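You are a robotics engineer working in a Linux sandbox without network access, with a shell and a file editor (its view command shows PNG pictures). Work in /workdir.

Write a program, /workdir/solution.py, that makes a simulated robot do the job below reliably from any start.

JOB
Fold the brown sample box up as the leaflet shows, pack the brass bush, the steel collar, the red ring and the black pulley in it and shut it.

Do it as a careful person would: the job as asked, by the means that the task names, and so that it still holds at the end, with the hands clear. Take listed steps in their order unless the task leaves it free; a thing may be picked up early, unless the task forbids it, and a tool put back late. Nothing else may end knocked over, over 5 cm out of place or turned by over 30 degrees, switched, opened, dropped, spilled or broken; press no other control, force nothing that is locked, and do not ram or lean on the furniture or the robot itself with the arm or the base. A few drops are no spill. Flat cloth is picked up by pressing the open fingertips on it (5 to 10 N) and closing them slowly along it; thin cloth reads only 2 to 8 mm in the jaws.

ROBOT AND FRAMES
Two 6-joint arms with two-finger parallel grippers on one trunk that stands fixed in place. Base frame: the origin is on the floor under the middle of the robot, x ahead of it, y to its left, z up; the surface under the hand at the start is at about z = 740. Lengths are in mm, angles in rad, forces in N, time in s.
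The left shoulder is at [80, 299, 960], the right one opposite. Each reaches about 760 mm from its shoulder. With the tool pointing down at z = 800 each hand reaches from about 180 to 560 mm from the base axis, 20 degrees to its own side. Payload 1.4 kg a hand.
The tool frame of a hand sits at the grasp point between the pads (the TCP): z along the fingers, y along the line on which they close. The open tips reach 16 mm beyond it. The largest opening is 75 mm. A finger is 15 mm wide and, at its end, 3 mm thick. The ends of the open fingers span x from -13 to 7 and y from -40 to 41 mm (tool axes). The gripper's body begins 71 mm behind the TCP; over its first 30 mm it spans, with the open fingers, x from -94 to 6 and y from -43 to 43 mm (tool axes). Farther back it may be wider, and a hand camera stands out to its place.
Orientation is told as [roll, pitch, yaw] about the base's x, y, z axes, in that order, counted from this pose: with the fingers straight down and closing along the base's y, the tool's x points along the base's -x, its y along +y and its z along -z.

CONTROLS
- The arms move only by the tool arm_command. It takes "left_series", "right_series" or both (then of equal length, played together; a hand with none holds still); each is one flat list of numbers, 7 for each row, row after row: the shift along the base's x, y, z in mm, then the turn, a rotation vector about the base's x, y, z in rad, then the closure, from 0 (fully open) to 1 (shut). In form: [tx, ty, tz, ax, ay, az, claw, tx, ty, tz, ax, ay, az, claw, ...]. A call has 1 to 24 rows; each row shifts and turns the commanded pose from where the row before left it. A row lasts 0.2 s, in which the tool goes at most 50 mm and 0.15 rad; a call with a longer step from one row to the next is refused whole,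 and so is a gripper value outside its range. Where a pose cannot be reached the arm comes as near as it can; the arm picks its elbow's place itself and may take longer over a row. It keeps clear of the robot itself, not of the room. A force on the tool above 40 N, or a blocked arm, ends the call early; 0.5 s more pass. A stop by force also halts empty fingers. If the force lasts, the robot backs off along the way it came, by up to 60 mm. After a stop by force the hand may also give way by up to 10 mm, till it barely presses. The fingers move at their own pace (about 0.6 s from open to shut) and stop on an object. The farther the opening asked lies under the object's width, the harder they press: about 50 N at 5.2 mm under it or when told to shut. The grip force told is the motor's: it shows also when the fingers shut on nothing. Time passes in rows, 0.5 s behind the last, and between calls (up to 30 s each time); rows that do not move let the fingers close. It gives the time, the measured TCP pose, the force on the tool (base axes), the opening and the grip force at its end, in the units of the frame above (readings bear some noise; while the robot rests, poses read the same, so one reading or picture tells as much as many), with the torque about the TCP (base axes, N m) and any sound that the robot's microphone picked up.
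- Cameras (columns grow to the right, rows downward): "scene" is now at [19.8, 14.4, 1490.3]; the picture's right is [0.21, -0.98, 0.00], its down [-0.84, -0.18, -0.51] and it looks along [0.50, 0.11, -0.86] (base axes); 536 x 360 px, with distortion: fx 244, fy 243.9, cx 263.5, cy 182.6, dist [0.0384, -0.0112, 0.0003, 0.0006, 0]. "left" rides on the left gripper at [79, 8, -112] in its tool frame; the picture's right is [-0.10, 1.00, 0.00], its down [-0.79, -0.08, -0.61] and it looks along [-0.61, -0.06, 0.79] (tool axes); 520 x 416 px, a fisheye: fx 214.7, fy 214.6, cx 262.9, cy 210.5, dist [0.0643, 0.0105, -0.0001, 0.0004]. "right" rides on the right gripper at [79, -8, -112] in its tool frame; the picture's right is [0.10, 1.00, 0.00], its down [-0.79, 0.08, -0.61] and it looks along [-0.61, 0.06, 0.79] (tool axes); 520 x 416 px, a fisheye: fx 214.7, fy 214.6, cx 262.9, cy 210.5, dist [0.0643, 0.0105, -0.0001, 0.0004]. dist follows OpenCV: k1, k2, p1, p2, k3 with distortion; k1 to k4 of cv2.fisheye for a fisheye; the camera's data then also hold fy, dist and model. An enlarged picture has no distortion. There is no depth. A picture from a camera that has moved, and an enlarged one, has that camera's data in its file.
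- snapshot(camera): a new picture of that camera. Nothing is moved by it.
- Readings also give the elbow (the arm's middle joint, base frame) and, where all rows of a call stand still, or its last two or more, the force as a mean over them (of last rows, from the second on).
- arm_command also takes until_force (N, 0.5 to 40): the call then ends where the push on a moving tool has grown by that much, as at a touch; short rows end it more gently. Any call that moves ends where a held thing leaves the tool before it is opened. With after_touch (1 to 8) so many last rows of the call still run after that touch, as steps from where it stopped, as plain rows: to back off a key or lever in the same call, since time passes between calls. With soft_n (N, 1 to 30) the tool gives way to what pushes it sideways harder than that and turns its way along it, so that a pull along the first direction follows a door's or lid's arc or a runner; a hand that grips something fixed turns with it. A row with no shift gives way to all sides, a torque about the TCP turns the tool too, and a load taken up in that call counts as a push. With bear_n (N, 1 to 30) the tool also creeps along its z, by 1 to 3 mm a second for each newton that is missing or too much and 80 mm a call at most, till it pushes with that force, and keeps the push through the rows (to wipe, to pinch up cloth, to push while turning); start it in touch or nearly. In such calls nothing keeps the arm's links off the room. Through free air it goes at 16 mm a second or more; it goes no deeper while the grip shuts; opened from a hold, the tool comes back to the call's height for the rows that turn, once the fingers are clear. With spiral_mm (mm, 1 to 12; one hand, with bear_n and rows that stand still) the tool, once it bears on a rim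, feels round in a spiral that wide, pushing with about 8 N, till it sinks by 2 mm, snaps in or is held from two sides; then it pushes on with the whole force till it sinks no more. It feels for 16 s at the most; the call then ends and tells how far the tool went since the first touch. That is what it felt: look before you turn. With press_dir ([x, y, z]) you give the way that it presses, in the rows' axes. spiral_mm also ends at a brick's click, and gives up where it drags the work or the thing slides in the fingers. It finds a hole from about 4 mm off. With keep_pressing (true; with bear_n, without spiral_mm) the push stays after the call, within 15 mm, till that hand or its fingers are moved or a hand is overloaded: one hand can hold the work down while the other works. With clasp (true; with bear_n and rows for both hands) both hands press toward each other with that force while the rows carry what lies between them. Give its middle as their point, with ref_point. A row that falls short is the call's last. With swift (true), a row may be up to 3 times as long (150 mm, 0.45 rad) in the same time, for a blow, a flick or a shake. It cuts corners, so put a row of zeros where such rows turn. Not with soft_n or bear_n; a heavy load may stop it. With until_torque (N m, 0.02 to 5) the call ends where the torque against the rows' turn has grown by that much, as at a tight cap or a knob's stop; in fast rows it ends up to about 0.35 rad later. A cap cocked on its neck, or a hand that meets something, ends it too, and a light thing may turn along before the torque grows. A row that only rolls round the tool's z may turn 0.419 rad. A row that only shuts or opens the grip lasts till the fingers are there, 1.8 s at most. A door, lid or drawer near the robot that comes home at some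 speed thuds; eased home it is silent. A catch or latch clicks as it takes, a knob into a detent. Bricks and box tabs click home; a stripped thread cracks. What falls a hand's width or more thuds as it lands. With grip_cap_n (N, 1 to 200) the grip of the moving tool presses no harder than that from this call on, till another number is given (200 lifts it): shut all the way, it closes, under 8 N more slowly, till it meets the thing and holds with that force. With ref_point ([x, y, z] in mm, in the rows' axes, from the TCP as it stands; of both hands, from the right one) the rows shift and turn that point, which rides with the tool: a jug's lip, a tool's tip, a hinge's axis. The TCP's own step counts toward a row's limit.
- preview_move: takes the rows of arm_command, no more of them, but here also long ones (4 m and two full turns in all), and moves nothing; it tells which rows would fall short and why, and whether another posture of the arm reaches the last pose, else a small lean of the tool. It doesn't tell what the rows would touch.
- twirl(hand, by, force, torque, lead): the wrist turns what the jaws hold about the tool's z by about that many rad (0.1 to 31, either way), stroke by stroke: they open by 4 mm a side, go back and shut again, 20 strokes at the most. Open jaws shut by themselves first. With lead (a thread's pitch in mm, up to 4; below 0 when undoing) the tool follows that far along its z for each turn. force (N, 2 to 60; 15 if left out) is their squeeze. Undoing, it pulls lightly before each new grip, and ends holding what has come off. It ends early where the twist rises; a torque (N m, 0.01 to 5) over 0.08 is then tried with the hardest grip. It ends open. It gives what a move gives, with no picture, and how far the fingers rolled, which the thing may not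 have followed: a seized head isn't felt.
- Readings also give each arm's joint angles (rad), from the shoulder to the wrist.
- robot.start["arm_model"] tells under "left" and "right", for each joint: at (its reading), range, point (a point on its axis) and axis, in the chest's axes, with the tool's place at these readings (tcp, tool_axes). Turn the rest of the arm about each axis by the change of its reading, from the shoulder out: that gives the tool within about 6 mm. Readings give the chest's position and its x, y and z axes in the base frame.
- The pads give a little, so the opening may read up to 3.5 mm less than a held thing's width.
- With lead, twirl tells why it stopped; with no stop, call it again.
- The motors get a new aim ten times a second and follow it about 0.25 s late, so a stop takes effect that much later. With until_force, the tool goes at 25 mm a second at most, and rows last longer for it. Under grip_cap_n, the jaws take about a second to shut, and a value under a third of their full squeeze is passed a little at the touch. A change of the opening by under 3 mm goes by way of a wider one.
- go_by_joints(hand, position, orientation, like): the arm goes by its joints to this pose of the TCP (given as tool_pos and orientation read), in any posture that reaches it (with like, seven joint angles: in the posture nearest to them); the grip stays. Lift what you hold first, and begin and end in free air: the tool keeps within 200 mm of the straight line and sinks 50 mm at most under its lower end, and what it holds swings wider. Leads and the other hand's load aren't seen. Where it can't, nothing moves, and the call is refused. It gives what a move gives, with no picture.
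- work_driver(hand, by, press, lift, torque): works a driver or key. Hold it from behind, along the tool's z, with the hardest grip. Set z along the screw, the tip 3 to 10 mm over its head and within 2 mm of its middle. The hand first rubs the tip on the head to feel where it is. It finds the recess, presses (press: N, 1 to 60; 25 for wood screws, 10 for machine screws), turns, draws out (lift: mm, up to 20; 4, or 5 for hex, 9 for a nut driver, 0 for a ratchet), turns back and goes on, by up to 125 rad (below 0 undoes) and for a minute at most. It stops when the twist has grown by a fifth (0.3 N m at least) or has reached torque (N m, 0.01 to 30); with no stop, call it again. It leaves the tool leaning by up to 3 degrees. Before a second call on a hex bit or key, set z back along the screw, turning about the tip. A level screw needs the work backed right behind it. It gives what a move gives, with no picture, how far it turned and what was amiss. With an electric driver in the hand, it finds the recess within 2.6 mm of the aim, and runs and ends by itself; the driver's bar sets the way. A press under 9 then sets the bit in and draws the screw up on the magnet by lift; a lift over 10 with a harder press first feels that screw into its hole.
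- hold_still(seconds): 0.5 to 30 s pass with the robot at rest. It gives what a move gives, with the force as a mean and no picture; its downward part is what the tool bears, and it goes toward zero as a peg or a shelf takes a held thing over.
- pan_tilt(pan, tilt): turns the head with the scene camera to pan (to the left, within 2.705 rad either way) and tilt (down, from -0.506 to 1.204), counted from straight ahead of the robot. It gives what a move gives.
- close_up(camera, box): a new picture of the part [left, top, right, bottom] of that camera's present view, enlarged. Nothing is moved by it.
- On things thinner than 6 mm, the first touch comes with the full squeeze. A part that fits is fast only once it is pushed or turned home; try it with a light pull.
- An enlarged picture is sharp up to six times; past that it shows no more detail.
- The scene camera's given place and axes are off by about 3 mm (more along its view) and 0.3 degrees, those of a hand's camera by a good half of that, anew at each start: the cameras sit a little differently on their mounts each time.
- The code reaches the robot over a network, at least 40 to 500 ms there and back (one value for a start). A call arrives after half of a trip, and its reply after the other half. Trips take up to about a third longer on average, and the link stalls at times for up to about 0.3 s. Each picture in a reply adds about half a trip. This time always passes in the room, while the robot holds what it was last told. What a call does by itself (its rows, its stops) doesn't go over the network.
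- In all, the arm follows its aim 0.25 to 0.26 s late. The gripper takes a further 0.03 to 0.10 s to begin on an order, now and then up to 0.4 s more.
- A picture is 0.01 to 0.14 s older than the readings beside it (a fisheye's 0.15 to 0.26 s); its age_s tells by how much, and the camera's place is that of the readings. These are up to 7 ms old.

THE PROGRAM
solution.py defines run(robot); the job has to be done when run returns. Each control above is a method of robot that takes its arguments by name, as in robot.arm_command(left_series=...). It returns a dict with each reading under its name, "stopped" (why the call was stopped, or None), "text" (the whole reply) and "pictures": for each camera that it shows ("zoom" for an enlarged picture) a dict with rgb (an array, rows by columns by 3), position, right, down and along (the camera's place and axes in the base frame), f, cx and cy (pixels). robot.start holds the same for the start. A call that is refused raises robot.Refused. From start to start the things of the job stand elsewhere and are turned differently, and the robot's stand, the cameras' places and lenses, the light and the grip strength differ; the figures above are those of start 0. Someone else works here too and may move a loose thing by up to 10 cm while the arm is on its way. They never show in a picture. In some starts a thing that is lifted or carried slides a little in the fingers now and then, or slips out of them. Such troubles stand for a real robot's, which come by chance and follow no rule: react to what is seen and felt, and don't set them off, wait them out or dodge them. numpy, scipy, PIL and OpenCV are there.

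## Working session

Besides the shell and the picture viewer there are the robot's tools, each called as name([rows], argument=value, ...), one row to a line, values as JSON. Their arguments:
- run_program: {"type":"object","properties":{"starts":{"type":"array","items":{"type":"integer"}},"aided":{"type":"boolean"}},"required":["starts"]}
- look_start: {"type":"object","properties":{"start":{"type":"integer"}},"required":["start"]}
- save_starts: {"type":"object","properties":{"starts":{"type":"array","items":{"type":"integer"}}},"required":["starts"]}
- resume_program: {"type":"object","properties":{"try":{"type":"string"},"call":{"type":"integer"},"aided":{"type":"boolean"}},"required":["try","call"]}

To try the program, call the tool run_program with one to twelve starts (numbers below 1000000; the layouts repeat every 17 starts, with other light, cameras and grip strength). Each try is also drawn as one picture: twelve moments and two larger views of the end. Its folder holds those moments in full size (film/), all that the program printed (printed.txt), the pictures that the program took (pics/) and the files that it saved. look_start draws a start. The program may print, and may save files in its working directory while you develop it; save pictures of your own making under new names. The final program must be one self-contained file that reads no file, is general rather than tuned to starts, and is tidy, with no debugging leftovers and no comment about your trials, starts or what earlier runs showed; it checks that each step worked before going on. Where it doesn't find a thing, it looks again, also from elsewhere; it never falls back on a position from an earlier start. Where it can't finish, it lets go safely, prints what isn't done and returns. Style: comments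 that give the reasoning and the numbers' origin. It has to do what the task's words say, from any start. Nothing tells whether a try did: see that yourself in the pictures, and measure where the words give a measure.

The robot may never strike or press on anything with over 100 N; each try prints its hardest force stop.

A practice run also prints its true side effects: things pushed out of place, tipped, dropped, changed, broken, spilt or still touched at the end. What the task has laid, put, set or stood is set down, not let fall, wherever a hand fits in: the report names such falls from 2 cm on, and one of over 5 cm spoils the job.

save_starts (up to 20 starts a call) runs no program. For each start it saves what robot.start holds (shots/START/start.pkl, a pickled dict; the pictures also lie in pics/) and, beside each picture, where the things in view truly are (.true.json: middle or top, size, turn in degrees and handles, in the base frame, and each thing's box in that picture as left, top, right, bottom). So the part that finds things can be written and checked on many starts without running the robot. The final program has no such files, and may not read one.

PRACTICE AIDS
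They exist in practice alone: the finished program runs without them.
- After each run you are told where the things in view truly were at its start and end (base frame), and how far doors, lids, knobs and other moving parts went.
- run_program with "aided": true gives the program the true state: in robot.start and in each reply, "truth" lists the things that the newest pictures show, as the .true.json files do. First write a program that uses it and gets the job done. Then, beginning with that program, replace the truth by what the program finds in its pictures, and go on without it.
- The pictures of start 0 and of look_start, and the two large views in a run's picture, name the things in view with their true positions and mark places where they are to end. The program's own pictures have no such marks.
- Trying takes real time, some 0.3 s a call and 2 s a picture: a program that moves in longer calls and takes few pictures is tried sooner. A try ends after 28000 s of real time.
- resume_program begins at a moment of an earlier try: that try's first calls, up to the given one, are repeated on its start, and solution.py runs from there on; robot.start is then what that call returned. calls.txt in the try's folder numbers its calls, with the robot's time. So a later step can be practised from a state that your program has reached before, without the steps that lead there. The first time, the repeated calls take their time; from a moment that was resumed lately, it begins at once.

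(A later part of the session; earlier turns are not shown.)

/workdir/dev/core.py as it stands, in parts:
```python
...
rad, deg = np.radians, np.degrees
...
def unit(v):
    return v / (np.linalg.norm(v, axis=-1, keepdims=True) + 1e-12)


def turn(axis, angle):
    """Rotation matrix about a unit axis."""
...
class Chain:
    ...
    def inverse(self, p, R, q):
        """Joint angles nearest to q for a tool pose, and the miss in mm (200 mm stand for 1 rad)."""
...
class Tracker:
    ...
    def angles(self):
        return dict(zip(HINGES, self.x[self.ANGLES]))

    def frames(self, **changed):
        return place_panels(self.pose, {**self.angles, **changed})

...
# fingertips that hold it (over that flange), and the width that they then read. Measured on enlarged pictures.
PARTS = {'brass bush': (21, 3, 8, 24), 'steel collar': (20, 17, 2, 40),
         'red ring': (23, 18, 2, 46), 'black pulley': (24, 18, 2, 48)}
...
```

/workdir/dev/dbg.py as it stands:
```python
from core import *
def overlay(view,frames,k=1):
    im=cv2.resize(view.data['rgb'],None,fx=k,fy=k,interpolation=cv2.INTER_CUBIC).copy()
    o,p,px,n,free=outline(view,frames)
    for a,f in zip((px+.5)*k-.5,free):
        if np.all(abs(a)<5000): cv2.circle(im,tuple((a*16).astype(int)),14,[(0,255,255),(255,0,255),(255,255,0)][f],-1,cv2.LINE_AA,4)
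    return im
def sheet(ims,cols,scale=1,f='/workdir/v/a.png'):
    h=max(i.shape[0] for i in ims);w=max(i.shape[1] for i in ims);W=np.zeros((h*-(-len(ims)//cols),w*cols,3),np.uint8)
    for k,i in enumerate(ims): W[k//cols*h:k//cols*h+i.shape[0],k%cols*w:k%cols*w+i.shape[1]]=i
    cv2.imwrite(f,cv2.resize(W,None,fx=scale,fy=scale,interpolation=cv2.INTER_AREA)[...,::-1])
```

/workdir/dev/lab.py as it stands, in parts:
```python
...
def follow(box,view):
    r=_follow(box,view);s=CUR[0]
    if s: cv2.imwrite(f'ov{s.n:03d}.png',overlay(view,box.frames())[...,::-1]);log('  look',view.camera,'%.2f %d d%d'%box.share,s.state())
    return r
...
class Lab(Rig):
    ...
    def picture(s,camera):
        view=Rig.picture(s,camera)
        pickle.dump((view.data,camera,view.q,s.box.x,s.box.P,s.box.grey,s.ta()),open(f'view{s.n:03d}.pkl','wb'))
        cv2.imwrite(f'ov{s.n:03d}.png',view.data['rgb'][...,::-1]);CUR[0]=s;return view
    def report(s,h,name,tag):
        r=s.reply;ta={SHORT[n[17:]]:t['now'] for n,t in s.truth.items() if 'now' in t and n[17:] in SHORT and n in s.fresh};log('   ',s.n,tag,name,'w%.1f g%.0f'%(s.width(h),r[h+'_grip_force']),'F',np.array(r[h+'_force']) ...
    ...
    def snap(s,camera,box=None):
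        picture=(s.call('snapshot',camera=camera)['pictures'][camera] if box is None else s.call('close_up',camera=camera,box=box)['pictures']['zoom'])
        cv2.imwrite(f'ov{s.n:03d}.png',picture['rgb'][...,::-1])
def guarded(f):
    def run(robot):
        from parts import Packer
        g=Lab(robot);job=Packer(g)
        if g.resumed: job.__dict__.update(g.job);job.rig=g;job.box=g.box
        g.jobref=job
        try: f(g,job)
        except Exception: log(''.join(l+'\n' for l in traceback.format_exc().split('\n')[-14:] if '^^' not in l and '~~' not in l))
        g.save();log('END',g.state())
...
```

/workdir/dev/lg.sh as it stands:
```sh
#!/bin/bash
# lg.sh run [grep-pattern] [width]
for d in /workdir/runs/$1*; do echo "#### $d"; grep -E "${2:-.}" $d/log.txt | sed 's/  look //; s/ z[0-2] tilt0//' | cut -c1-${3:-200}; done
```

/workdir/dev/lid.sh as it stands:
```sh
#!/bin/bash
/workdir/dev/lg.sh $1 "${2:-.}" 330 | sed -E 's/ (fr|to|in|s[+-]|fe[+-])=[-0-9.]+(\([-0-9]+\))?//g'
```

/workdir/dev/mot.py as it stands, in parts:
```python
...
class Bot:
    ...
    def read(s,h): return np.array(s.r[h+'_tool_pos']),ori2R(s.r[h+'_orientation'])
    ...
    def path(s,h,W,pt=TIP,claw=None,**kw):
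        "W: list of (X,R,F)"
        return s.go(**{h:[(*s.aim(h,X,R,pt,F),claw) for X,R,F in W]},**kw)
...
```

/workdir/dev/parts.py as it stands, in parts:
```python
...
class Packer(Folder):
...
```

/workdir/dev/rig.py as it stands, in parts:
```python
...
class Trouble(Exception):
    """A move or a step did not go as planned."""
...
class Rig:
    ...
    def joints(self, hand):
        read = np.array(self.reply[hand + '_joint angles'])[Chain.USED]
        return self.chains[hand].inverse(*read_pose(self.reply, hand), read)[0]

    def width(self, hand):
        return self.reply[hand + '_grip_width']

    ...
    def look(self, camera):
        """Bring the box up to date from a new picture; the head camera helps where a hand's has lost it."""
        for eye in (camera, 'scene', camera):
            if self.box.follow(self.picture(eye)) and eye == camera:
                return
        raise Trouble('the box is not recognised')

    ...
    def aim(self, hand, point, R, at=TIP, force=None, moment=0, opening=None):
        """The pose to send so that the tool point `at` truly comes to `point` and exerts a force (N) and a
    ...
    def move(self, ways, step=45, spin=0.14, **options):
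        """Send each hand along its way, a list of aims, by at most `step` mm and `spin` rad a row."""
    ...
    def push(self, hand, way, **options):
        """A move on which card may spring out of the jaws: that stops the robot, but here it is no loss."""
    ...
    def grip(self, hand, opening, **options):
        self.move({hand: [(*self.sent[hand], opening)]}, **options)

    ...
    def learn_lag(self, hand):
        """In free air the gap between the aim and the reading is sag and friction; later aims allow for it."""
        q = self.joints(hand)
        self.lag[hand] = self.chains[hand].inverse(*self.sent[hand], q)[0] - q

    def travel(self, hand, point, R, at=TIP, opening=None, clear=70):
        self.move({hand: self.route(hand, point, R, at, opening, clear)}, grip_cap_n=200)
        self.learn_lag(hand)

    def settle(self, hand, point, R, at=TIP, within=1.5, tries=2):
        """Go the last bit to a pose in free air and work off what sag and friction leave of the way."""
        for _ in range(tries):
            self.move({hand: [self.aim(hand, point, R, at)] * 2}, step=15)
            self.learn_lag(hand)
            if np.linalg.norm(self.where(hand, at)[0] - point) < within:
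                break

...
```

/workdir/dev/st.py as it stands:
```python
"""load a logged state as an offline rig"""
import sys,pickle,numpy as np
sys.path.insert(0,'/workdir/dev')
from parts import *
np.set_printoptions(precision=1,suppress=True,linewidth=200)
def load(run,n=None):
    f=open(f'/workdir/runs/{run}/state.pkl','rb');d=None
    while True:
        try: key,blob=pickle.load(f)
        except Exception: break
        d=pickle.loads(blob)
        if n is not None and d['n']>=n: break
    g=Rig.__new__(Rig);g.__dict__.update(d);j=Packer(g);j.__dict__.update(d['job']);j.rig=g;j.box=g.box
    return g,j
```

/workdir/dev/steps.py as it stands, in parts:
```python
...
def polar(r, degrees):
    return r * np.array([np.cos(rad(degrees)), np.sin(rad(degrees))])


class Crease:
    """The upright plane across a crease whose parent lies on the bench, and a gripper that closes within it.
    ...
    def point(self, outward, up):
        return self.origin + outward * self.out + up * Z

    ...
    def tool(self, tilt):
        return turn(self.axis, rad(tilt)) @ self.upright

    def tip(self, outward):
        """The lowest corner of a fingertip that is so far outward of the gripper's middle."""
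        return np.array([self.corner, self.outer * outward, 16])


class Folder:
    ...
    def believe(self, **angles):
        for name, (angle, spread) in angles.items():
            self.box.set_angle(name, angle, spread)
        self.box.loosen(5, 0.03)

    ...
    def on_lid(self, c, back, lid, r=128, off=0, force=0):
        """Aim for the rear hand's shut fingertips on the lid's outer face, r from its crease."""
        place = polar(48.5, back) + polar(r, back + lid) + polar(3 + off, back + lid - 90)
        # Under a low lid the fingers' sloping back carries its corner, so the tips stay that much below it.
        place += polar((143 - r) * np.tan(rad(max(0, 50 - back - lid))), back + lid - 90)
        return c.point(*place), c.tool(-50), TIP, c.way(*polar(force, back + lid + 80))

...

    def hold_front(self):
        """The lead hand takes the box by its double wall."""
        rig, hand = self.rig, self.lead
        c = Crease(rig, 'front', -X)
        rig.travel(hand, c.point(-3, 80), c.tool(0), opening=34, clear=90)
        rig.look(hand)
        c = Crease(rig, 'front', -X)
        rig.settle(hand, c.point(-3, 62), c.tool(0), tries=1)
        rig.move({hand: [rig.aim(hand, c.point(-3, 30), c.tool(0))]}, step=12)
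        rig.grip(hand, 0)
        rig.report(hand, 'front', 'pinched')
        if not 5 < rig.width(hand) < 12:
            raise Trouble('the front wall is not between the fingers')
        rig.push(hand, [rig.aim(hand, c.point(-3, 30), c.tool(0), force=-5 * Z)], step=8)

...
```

View /workdir/v/a.png

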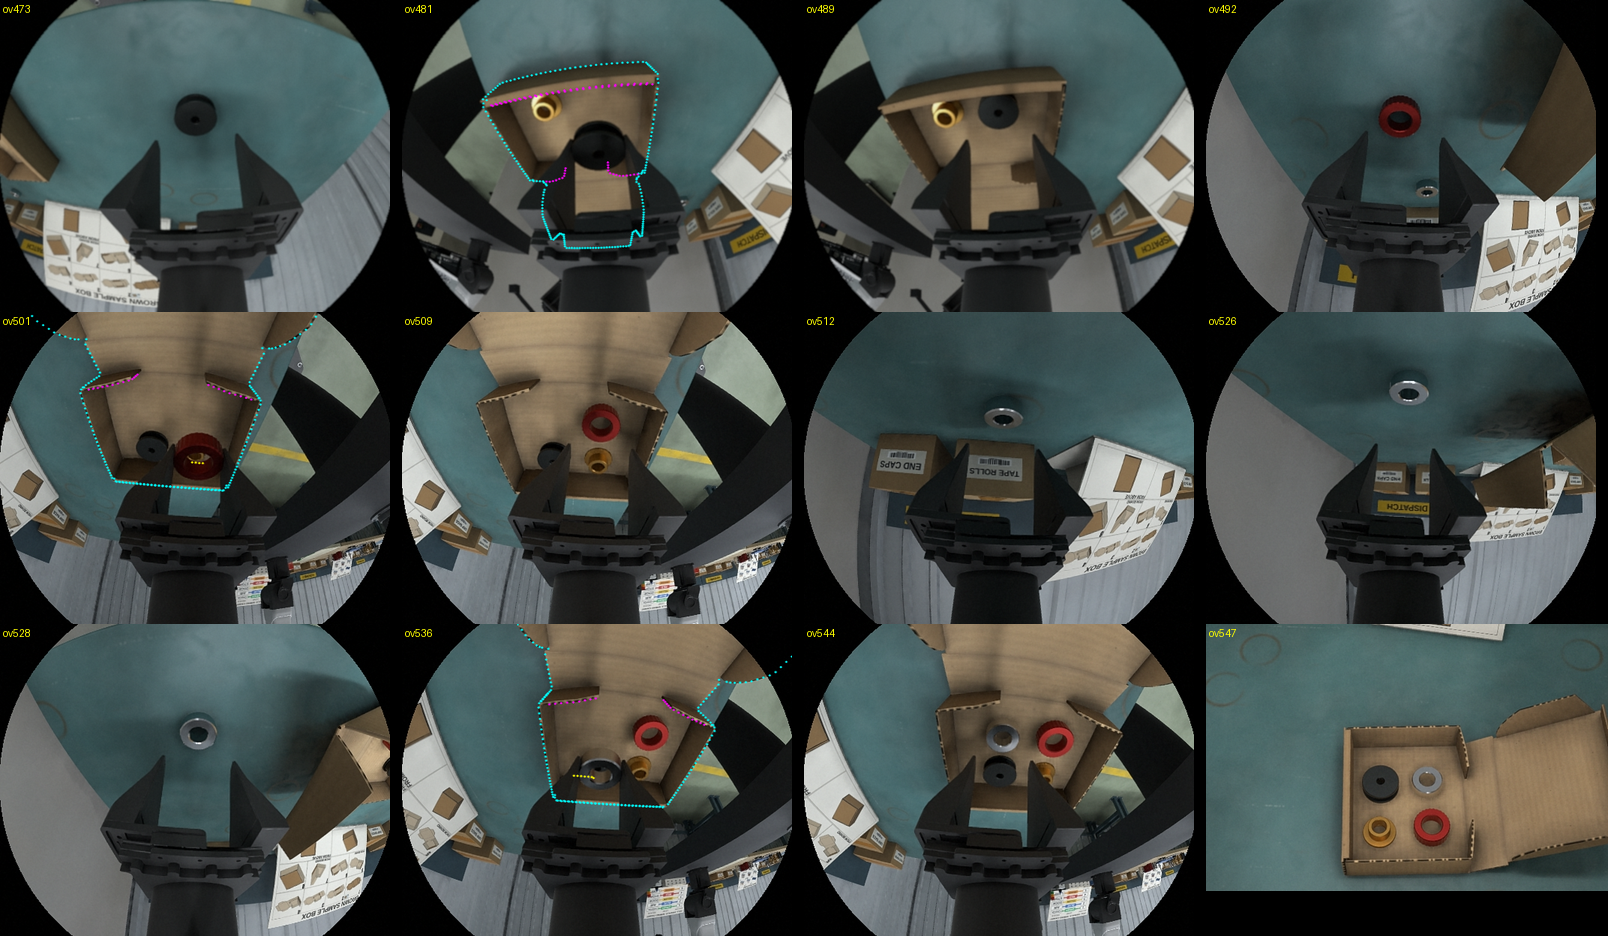

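```bash
cd /workdir/dev
sed -i "s/'brass bush': (21, 3, 8, 24)/'brass bush': (21, 3, 8, 28)/" core.py
python3 - <<'E'
s=open('steps.py').read()
a=s.index("    def hold_front(self):")
open('old_shut.py','w').write(s[a:])
open('steps.py','w').write(s[:a].rstrip()+'\n')
open('shut.py','w').write('''from parts import *

# ---------------------------------------------------------------- shutting


class Job(Packer):
    def hold_front(self):
        """The lead hand takes the box by its double wall."""
        rig, hand = self.rig, self.lead
        c = Crease(rig, 'front', -X)
        rig.travel(hand, c.point(-3, 80), c.tool(0), opening=30, clear=90)
        rig.look(hand)
        c = Crease(rig, 'front', -X)
        rig.settle(hand, c.point(-3, 62), c.tool(0), tries=1)
        rig.move({hand: [rig.aim(hand, c.point(-3, 32), c.tool(0))]}, step=12)
        rig.grip(hand, 0)
        rig.report(hand, 'front', 'pinched')
        if not 5 < rig.width(hand) < 12:
            raise Trouble('the front wall is not between the fingers')
        rig.push(hand, [rig.aim(hand, c.point(-3, 32), c.tool(0), force=-5 * Z)], step=8)

    def in_lid(self, lid, u, s, depth):
        """A point that turns with the lid: u toward the robot, s from its crease, and so deep under it."""
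        R, t = self.box.frames(back=90, lid=lid)['lid']
        return R @ [int(self.near + '1') * u, 125 + s, depth] + t

    def astride(self, lid, roll, opening, force=2, twist=0):
        """Aim for the rear hand with one fingertip on the lid. Rolled, it has the other down beside the near wing.
        Twisted by 90 degrees, it has its camera toward the robot."""
        across, along, inward = self.box.frames(back=90, lid=max(lid, 38))['lid'][0].T
        near = int(self.near + '1') * across
        z = np.cos(rad(roll)) * inward - np.sin(rad(roll)) * near
        R = np.c_[-along, np.cross(z, -along), z]
        side = np.sign(R[:, 1] @ near)
        return self.rig.aim(self.rear, self.in_lid(lid, 29, 112, -2), R @ turn(Z, rad(twist * side)),
                            np.array([0, -side * opening / 2, 16]), force * unit(inward - Z), opening=opening)

    def lid_over(self):
        rig, lead, rear = self.rig, self.lead, self.rear
        c = Crease(rig, 'back', -X)
        rig.travel(rear, c.point(120, 215), c.tool(-25), opening=0, clear=215)
        self.believe(back=(self.box.angles['back'] - 3, 6))
        rig.look(rear)
        self.hold_front()
        c, back, lid = Crease(rig, 'back', -X, 29), self.box.angles['back'], self.box.angles['lid']
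        rig.move({rear: [rig.aim(rear, c.point(*(polar(215, back + lid) + [15, 25])), c.tool(-45)),
                         rig.aim(rear, *self.on_lid(c, back, lid, 175, 12)[:2]),
                         rig.aim(rear, *self.on_lid(c, back, lid, off=6))]}, step=25)
        rig.move({rear: [rig.aim(rear, *self.on_lid(c, b, lid + 9, r, force=2))
                         for b, r in np.linspace((back, 124), (90, 112), 5)]}, step=15)
        rig.snap('scene'); rig.report(rear, 'lid', 'upright')
        rig.move({rear: [self.astride(lid, 0, 0, twist=twist) for lid, twist in np.linspace((14, 80), (24, 0), 5)]}, step=12)
        rig.snap('scene'); rig.report(rear, 'lid', 'twisted')
        rig.move({rear: [self.astride(25, *way) for way in ((0, 25), (0, 50), (0, 75), (10, 75), (20, 75))]}, step=8)
        self.believe(back=(90, 1), lid=(25, 4), **{'back ear' + k: (90, 1) for k in '+-'})
        rig.snap('scene'); rig.report(rear, 'lid', 'open')
        self.box.follow(rig.picture(rear))
        rig.move({rear: [self.astride(26, *way) for way in ((22, 69), (23, 63), (24, 58))]}, step=8)
        rig.snap('scene'); rig.report(rear, 'lid', 'astride')
        f = Crease(rig, 'front', -X)
        way = [(1.5, 32, 0, 9), (1.5, 34, -8, 20), (1.5, 38, -28, 26), (1.5, 40, -50, 26)]
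        rig.push(lead, [rig.aim(lead, f.point(*p[:2]), f.tool(p[2]), f.tip(p[3] / 2), -f.out, opening=p[3]) for p in way],
                 step=8, spin=0.1)
        rig.move({rear: [self.astride(36, 24, 58)]}, step=8)
        rig.snap('scene'); rig.report(rear, 'lid', 'stop')

    def tuck_wings(self):
        rig, lead, rear = self.rig, self.lead, self.rear
        f = Crease(rig, 'front', -X)
        R, edge = f.tool(-50), np.array([6, 0, 14.])
        rig.move({lead: [rig.aim(lead, f.point(25, 62), R, opening=26), rig.aim(lead, f.point(35, 105), R, opening=0)]}, step=15)
        self.believe(lid=(36, 4), **{'wing' + self.near: (108, 10)})
        rig.move({lead: [rig.aim(lead, self.in_lid(36, -115, s, depth), R, edge) for s, depth in ((140, 90), (110, 35), (110, 35))]})
        rig.learn_lag(lead)
        rig.look(lead)
        lid = self.box.angles['lid']
        rig.settle(lead, self.in_lid(lid, -108, 88, 22), R, edge, tries=1)
        rig.settle(lead, self.in_lid(lid, -85, 88, 22), R, edge, within=3)
        rig.snap('scene'); rig.report(rear, 'lid', 'far wing')
        rig.move({lead: [rig.aim(lead, self.in_lid(a, -85, 88, 22), R, edge) for a in (46, 58)],
                  rear: [self.astride(a, 24, 58) for a in (46, 58)]}, step=6)
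        rig.snap('scene'); rig.report(rear, 'lid', 'wings in')
        rig.move({lead: [rig.aim(lead, self.in_lid(58, -112, s, depth), R, edge) for s, depth in ((88, 22), (180, 15))]
                  + [rig.aim(lead, f.point(25, 100), R)] * 3,
                  rear: [self.astride(58, *way) for way in ((21, 67), (15, 75))]}, step=20)
        self.believe(lid=(57, 5), **{'wing' + k: (89, 2) for k in '+-'})
        rig.learn_lag(lead)
        rig.look(lead)
''')
s=open('lab.py').read().replace("from parts import Packer\n        g=Lab(robot);job=Packer(g)","from shut import Job\n        g=Lab(robot);job=Job(g)");open('lab.py','w').write(s)
s=open('st.py').read().replace('from parts import','from shut import').replace('j=Packer(g)','j=Job(g)');open('st.py','w').write(s)
E
cat > t24.py <<'E'
from st import *
g,j=load('075_start1')
g.reply=dict(g.reply)
c=Crease(g,'back',-X,29);print('old x',c.tool(-50)[:,0]*10,'z',c.tool(-50)[:,2]*10)
for a in ((14,0,0,2,80),(24,0,0,2,0),(25,20,75),(36,24,58),(58,24,58),(75,15,75),(90,15,75)):
    p,R,o=j.astride(*a);q=g.chains['right'].inverse(p,R,g.joints('right'));print(a,p,'x',R[:,0]*10,'z',R[:,2]*10,deg(q[0]),round(q[1],2))
print(deg(g.chains['right'].range.T))
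E
python3 t24.py; cd ..; cat > solution.py <<'E'
import sys
sys.path.insert(0,'/workdir/dev')
from lab import *
from shut import *
@guarded
def run(g,j):
    j.lid_over()
    j.tuck_wings()
E
```

```text
old x [-10.   -0.7   0. ] z [-0.5  7.6 -6.4]
(14, 0, 0, 2, 80) [366.1 -60.5 899.9] x [-9.5 -2.2 -2. ] z [-0.5  7.8 -6.2] [ 18.6  24.5 106.9  30.7  40.9   8. ] 0.0
(24, 0, 0, 2, 0) [364.7 -38.8 898.3] x [ 1.2 -6.1 -7.8] z [-0.6  7.8 -6.2] [ 27.   15.1 115.2  23.6  43.5 -60. ] 0.0
(25, 20, 75) [317.  -30.2 888.8] x [ 1.  -6.3 -7.7] z [ 2.6  7.6 -5.9] [ 39.2  -1.3 142.9 -11.   64.9 -37.4] 0.0
(36, 24, 58) [323.  -11.4 878.1] x [ 1.  -6.3 -7.7] z [ 3.3  7.5 -5.8] [ 43.3   3.4 143.  -19.   71.4 -34. ] 0.0
(58, 24, 58) [320.9  19.8 847.6] x [ 1.2 -8.5 -5.1] z [ 3.5  5.1 -7.8] [ 54.   15.8 126.1  -0.2  88.8 -37.1] 0.0
(75, 15, 75) [313.6  34.2 819.6] x [ 1.4 -9.6 -2.5] z [ 2.2  2.7 -9.4] [ 57.5  30.  105.5  24.   92.2 -39.3] 0.0
(90, 15, 75) [313.3  40.6 789.1] x [ 1.4 -9.9  0.1] z [ 2.4  0.3 -9.7] [ 61.4  44.   89.9  37.9 101.3 -37.7] 0.01
[[-148.  -88.    2.  -88.    2. -118.]
 [ 173.  118.  175.   88.  178.  118.]]
```

resume_program(try="075_start1", call=545, aided=true)

```text
start 1: the program ran to its end; ended at 930 s after 32 calls; force stops 0; side effects: sample box lid is still touched; picture: runs/076_start1/film.png
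truly, at the start (base frame, mm): brown sample box middle [422.0, 85.0, 741.0], turned 154.0 degrees; brass bush middle [466.0, 335.0, 750.0], turned 19.0 degrees; brown sample box inside top [421.0, 84.0, 743.0], turned 154.0 degrees; steel collar middle [650.0, -270.0, 748.0], turned -135.0 degrees; red ring middle [504.0, -323.0, 749.0], turned 139.0 degrees; black pulley middle [615.0, 423.0, 749.0], turned 102.0 degrees; brown sample box lid middle [337.0, -92.0, 741.0], turned to -0.0 degrees (shut 90.0, open 0.0); brown sample box lid flap middle [298.0, -174.0, 741.0], turned to 0.0 degrees (shut 90.0, open 0.0); brown sample box right lid wing middle [241.0, -49.0, 741.0], turned to 0.0 degrees (shut 90.0, open 0.0); brown sample box back wall middle [378.0, -6.0, 741.0], turned to -0.0 degrees (shut 90.0, open 0.0); brown sample box left lid wing middle [431.0, -140.0, 741.0], turned to 0.0 degrees (shut 90.0, open 0.0); brown sample box right back ear middle [275.0, 45.0, 741.0], turned to 0.0 degrees (shut 90.0, open 0.0); brown sample box left back ear middle [483.0, -55.0, 741.0], turned to 0.0 degrees (shut 90.0, open 0.0); brown sample box right side middle [318.0, 135.0, 741.0], turned to 0.0 degrees (shut 90.0, open 0.0); brown sample box left side middle [526.0, 35.0, 741.0], turned to 0.0 degrees (shut 90.0, open 0.0); brown sample box front wall middle [466.0, 176.0, 741.0], turned to -0.0 degrees (shut 90.0, open 0.0)
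truly, at the end (base frame, mm): brown sample box middle [390.0, 0.0, 741.0], turned -177.0 degrees; brass bush middle [351.0, 33.0, 753.0], turned -72.0 degrees; brown sample box inside top [390.0, -1.0, 743.0], turned -177.0 degrees; steel collar middle [421.0, -28.0, 751.0], turned -46.0 degrees; red ring middle [357.0, -33.0, 752.0], turned -125.0 degrees; black pulley middle [416.0, 33.0, 752.0], turned 3.0 degrees; brown sample box right lid wing middle [302.0, -6.0, 808.0], turned to 86.6 degrees (shut 90.0, open 0.0); brown sample box lid flap middle [387.0, 63.0, 841.0], turned to 79.5 degrees (shut 90.0, open 0.0); brown sample box wall top middle [386.0, 74.0, 790.0], turned to 79.8 degrees (shut 90.0, open 0.0); brown sample box lid middle [391.0, -13.0, 823.0], turned to 61.6 degrees (shut 90.0, open 0.0); brown sample box right side middle [298.0, -5.0, 766.0], turned to 88.7 degrees (shut 90.0, open 0.0); brown sample box front wall middle [386.0, 77.0, 766.0], turned to 89.5 degrees (shut 90.0, open 0.0); brown sample box inner wall middle [387.0, 70.0, 767.0], turned to 99.2 degrees (shut 90.0, open 0.0); brown sample box right back ear middle [329.0, -76.0, 766.0], turned to 90.0 degrees (shut 90.0, open 0.0); brown sample box back wall middle [394.0, -76.0, 766.0], turned to 90.5 degrees (shut 90.0, open 0.0); brown sample box left lid wing middle [478.0, 3.0, 808.0], turned to 87.2 degrees (shut 90.0, open 0.0)
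truly, parts that move: brown sample box lid turns from 90 (shut) to 0 (open) degrees: -0 at the start, -1.7 to 62.3 on the way, 61.6 at the end; brown sample box lid flap turns from 90 (shut) to 0 (open) degrees: 0 at the start, 0 to 79.7 on the way, 79.5 at the end; brown sample box right lid wing turns from 90 (shut) to 0 (open) degrees: 0 at the start, 0 to 86.7 on the way, 86.6 at the end; brown sample box back wall turns from 90 (shut) to 0 (open) degrees: -0 at the start, -0 to 90.5 on the way, 90.5 at the end; brown sample box left lid wing turns from 90 (shut) to 0 (open) degrees: 0 at the start, 0 to 95.9 on the way, 87.2 at the end; brown sample box right back ear turns from 90 (shut) to 0 (open) degrees: 0 at the start, 0 to 90 on the way, 90 at the end; brown sample box left back ear turns from 90 (shut) to 0 (open) degrees: 0 at the start, 0 to 90 on the way, 90 at the end; brown sample box right side turns from 90 (shut) to 0 (open) degrees: 0 at the start, 0 to 88.7 on the way, 88.7 at the end
```

```bash
cd /workdir; dev/lid.sh 076 | cut -c1-190
```

```text
#### /workdir/runs/076_start1
resumed 0.54 /workdir/runs/075_start1/state.pkl call 547
right 1.00 270 d0 #549 t884 box 386,4,184 (true 390,1,184) ba=27(28) fl=85(80) be+=82(82) w+=80(79) be-=82(82) w-=82(79)
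left 1.00 117 d0 #551 t888 box 387,3,184 (true 390,1,184) ba=27(28) fl=84(80) be+=82(82) w+=81(79) be-=82(82) w-=81(79)
    554 pinched front w8.9 g57 F [ 0.6 -0.9  0.5] M [0.2 1.4 0.4]
    558 upright lid w0.0 g44 F [ 2.  -1.5 -0.4] M [ 0.4  0.  -0.3] li=10.7 fl=79.7 w+=79.2 ba=90.4 w-=79.0
    560 twisted lid w0.0 g44 F [ 0.9 -1.1  0.6] M [-0.4 -0.1 -0.2] li=25.7 fl=79.7 w+=79.2 ba=90.4 w-=79.0
    562 open lid w74.8 g1 F [ 2.3 -0.7  1. ] M [-0.2 -0.1 -0.1] li=27.8 fl=79.5 w+=79.2 ba=90.4 be+=90.0
right 0.93 157 d133 #563 t906 box 388,6,184 (true 390,0,184) ba=90(90) li=28(28) fl=84(80) be+=90(90) w+=80(79) be-=90(82) w-=81(79)
    565 astride lid w57.8 g0 F [ 0.  -1.1  0.9] M [-0.1  0.   0.6] li=31.8 fl=79.5 w+=83.2 ba=90.3 be+=90.0
    568 stop lid w57.8 g1 F [-0.8 -2.4  1.1] M [-0.3  0.1 -0.3] li=41.4 fl=79.5 w+=82.3 ba=90.5 be+=90.0
left 1.00 84 d0 #571 t919 box 389,1,183 (true 390,-1,183) ba=91(90) li=41(41) fl=84(80) be+=90(90) w+=108(82) be-=90(82) w-=81(79)
    575 far wing lid w57.8 g0 F [-0.7 -1.9  0.3] M [ 0.2 -0.7  0. ] li=41.0 fl=79.5 w+=83.0 ba=90.4 w-=95.9 be+=90.0 be-=90.0
    577 wings in lid w57.8 g0 F [-2.1 -2.5  2.1] M [ 0.3 -0.5 -0.5] li=62.3 fl=79.5 w+=86.7 ba=90.5 w-=87.2 be+=90.0 be-=90.0
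left 1.00 174 d0 #579 t929 box 388,5,183 (true 390,0,183) ba=91(90) li=61(62) fl=83(80) be+=90(90) w+=88(87) be-=90(90) w-=89(87)
END #579 t929 box 388,5,183 (true 390,0,183) ba=91(90) li=61(62) fl=83(80) be+=90(90) w+=88(87) be-=90(90) w-=89(87)
```

```bash
cd /workdir; wc -l dev/*.py; cat solution.py
```

```text
    94 dev/boxm.py
    45 dev/cal1.py
    21 dev/cal2.py
    28 dev/cam.py
   472 dev/core.py
    11 dev/dbg.py
    53 dev/exp018.py
    36 dev/exp021.py
    78 dev/exp023.py
    29 dev/geo.py
    35 dev/kin.py
    80 dev/lab.py
    11 dev/m.py
   102 dev/mot.py
    77 dev/old_front.py
    65 dev/old_lid.py
    91 dev/old_shut.py
   257 dev/parts.py
    30 dev/pv.py
   184 dev/rig.py
    88 dev/shut.py
    14 dev/st.py
   507 dev/steps.py
    17 dev/t1.py
    11 dev/t10.py
    19 dev/t11.py
     9 dev/t12.py
    17 dev/t13.py
    11 dev/t14.py
     9 dev/t15.py
     9 dev/t16.py
     9 dev/t17.py
    10 dev/t18.py
    11 dev/t19.py
    14 dev/t2.py
    12 dev/t20.py
     8 dev/t21.py
    18 dev/t22.py
    12 dev/t23.py
     7 dev/t24.py
    15 dev/t3.py
     6 dev/t4.py
    13 dev/t5.py
     7 dev/t6.py
    14 dev/t7.py
    20 dev/t8.py
    10 dev/t9.py
  2696 total
import sys
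sys.path.insert(0,'/workdir/dev')
from lab import *
from shut import *
@guarded
def run(g,j):
    j.lid_over()
    j.tuck_wings()
```

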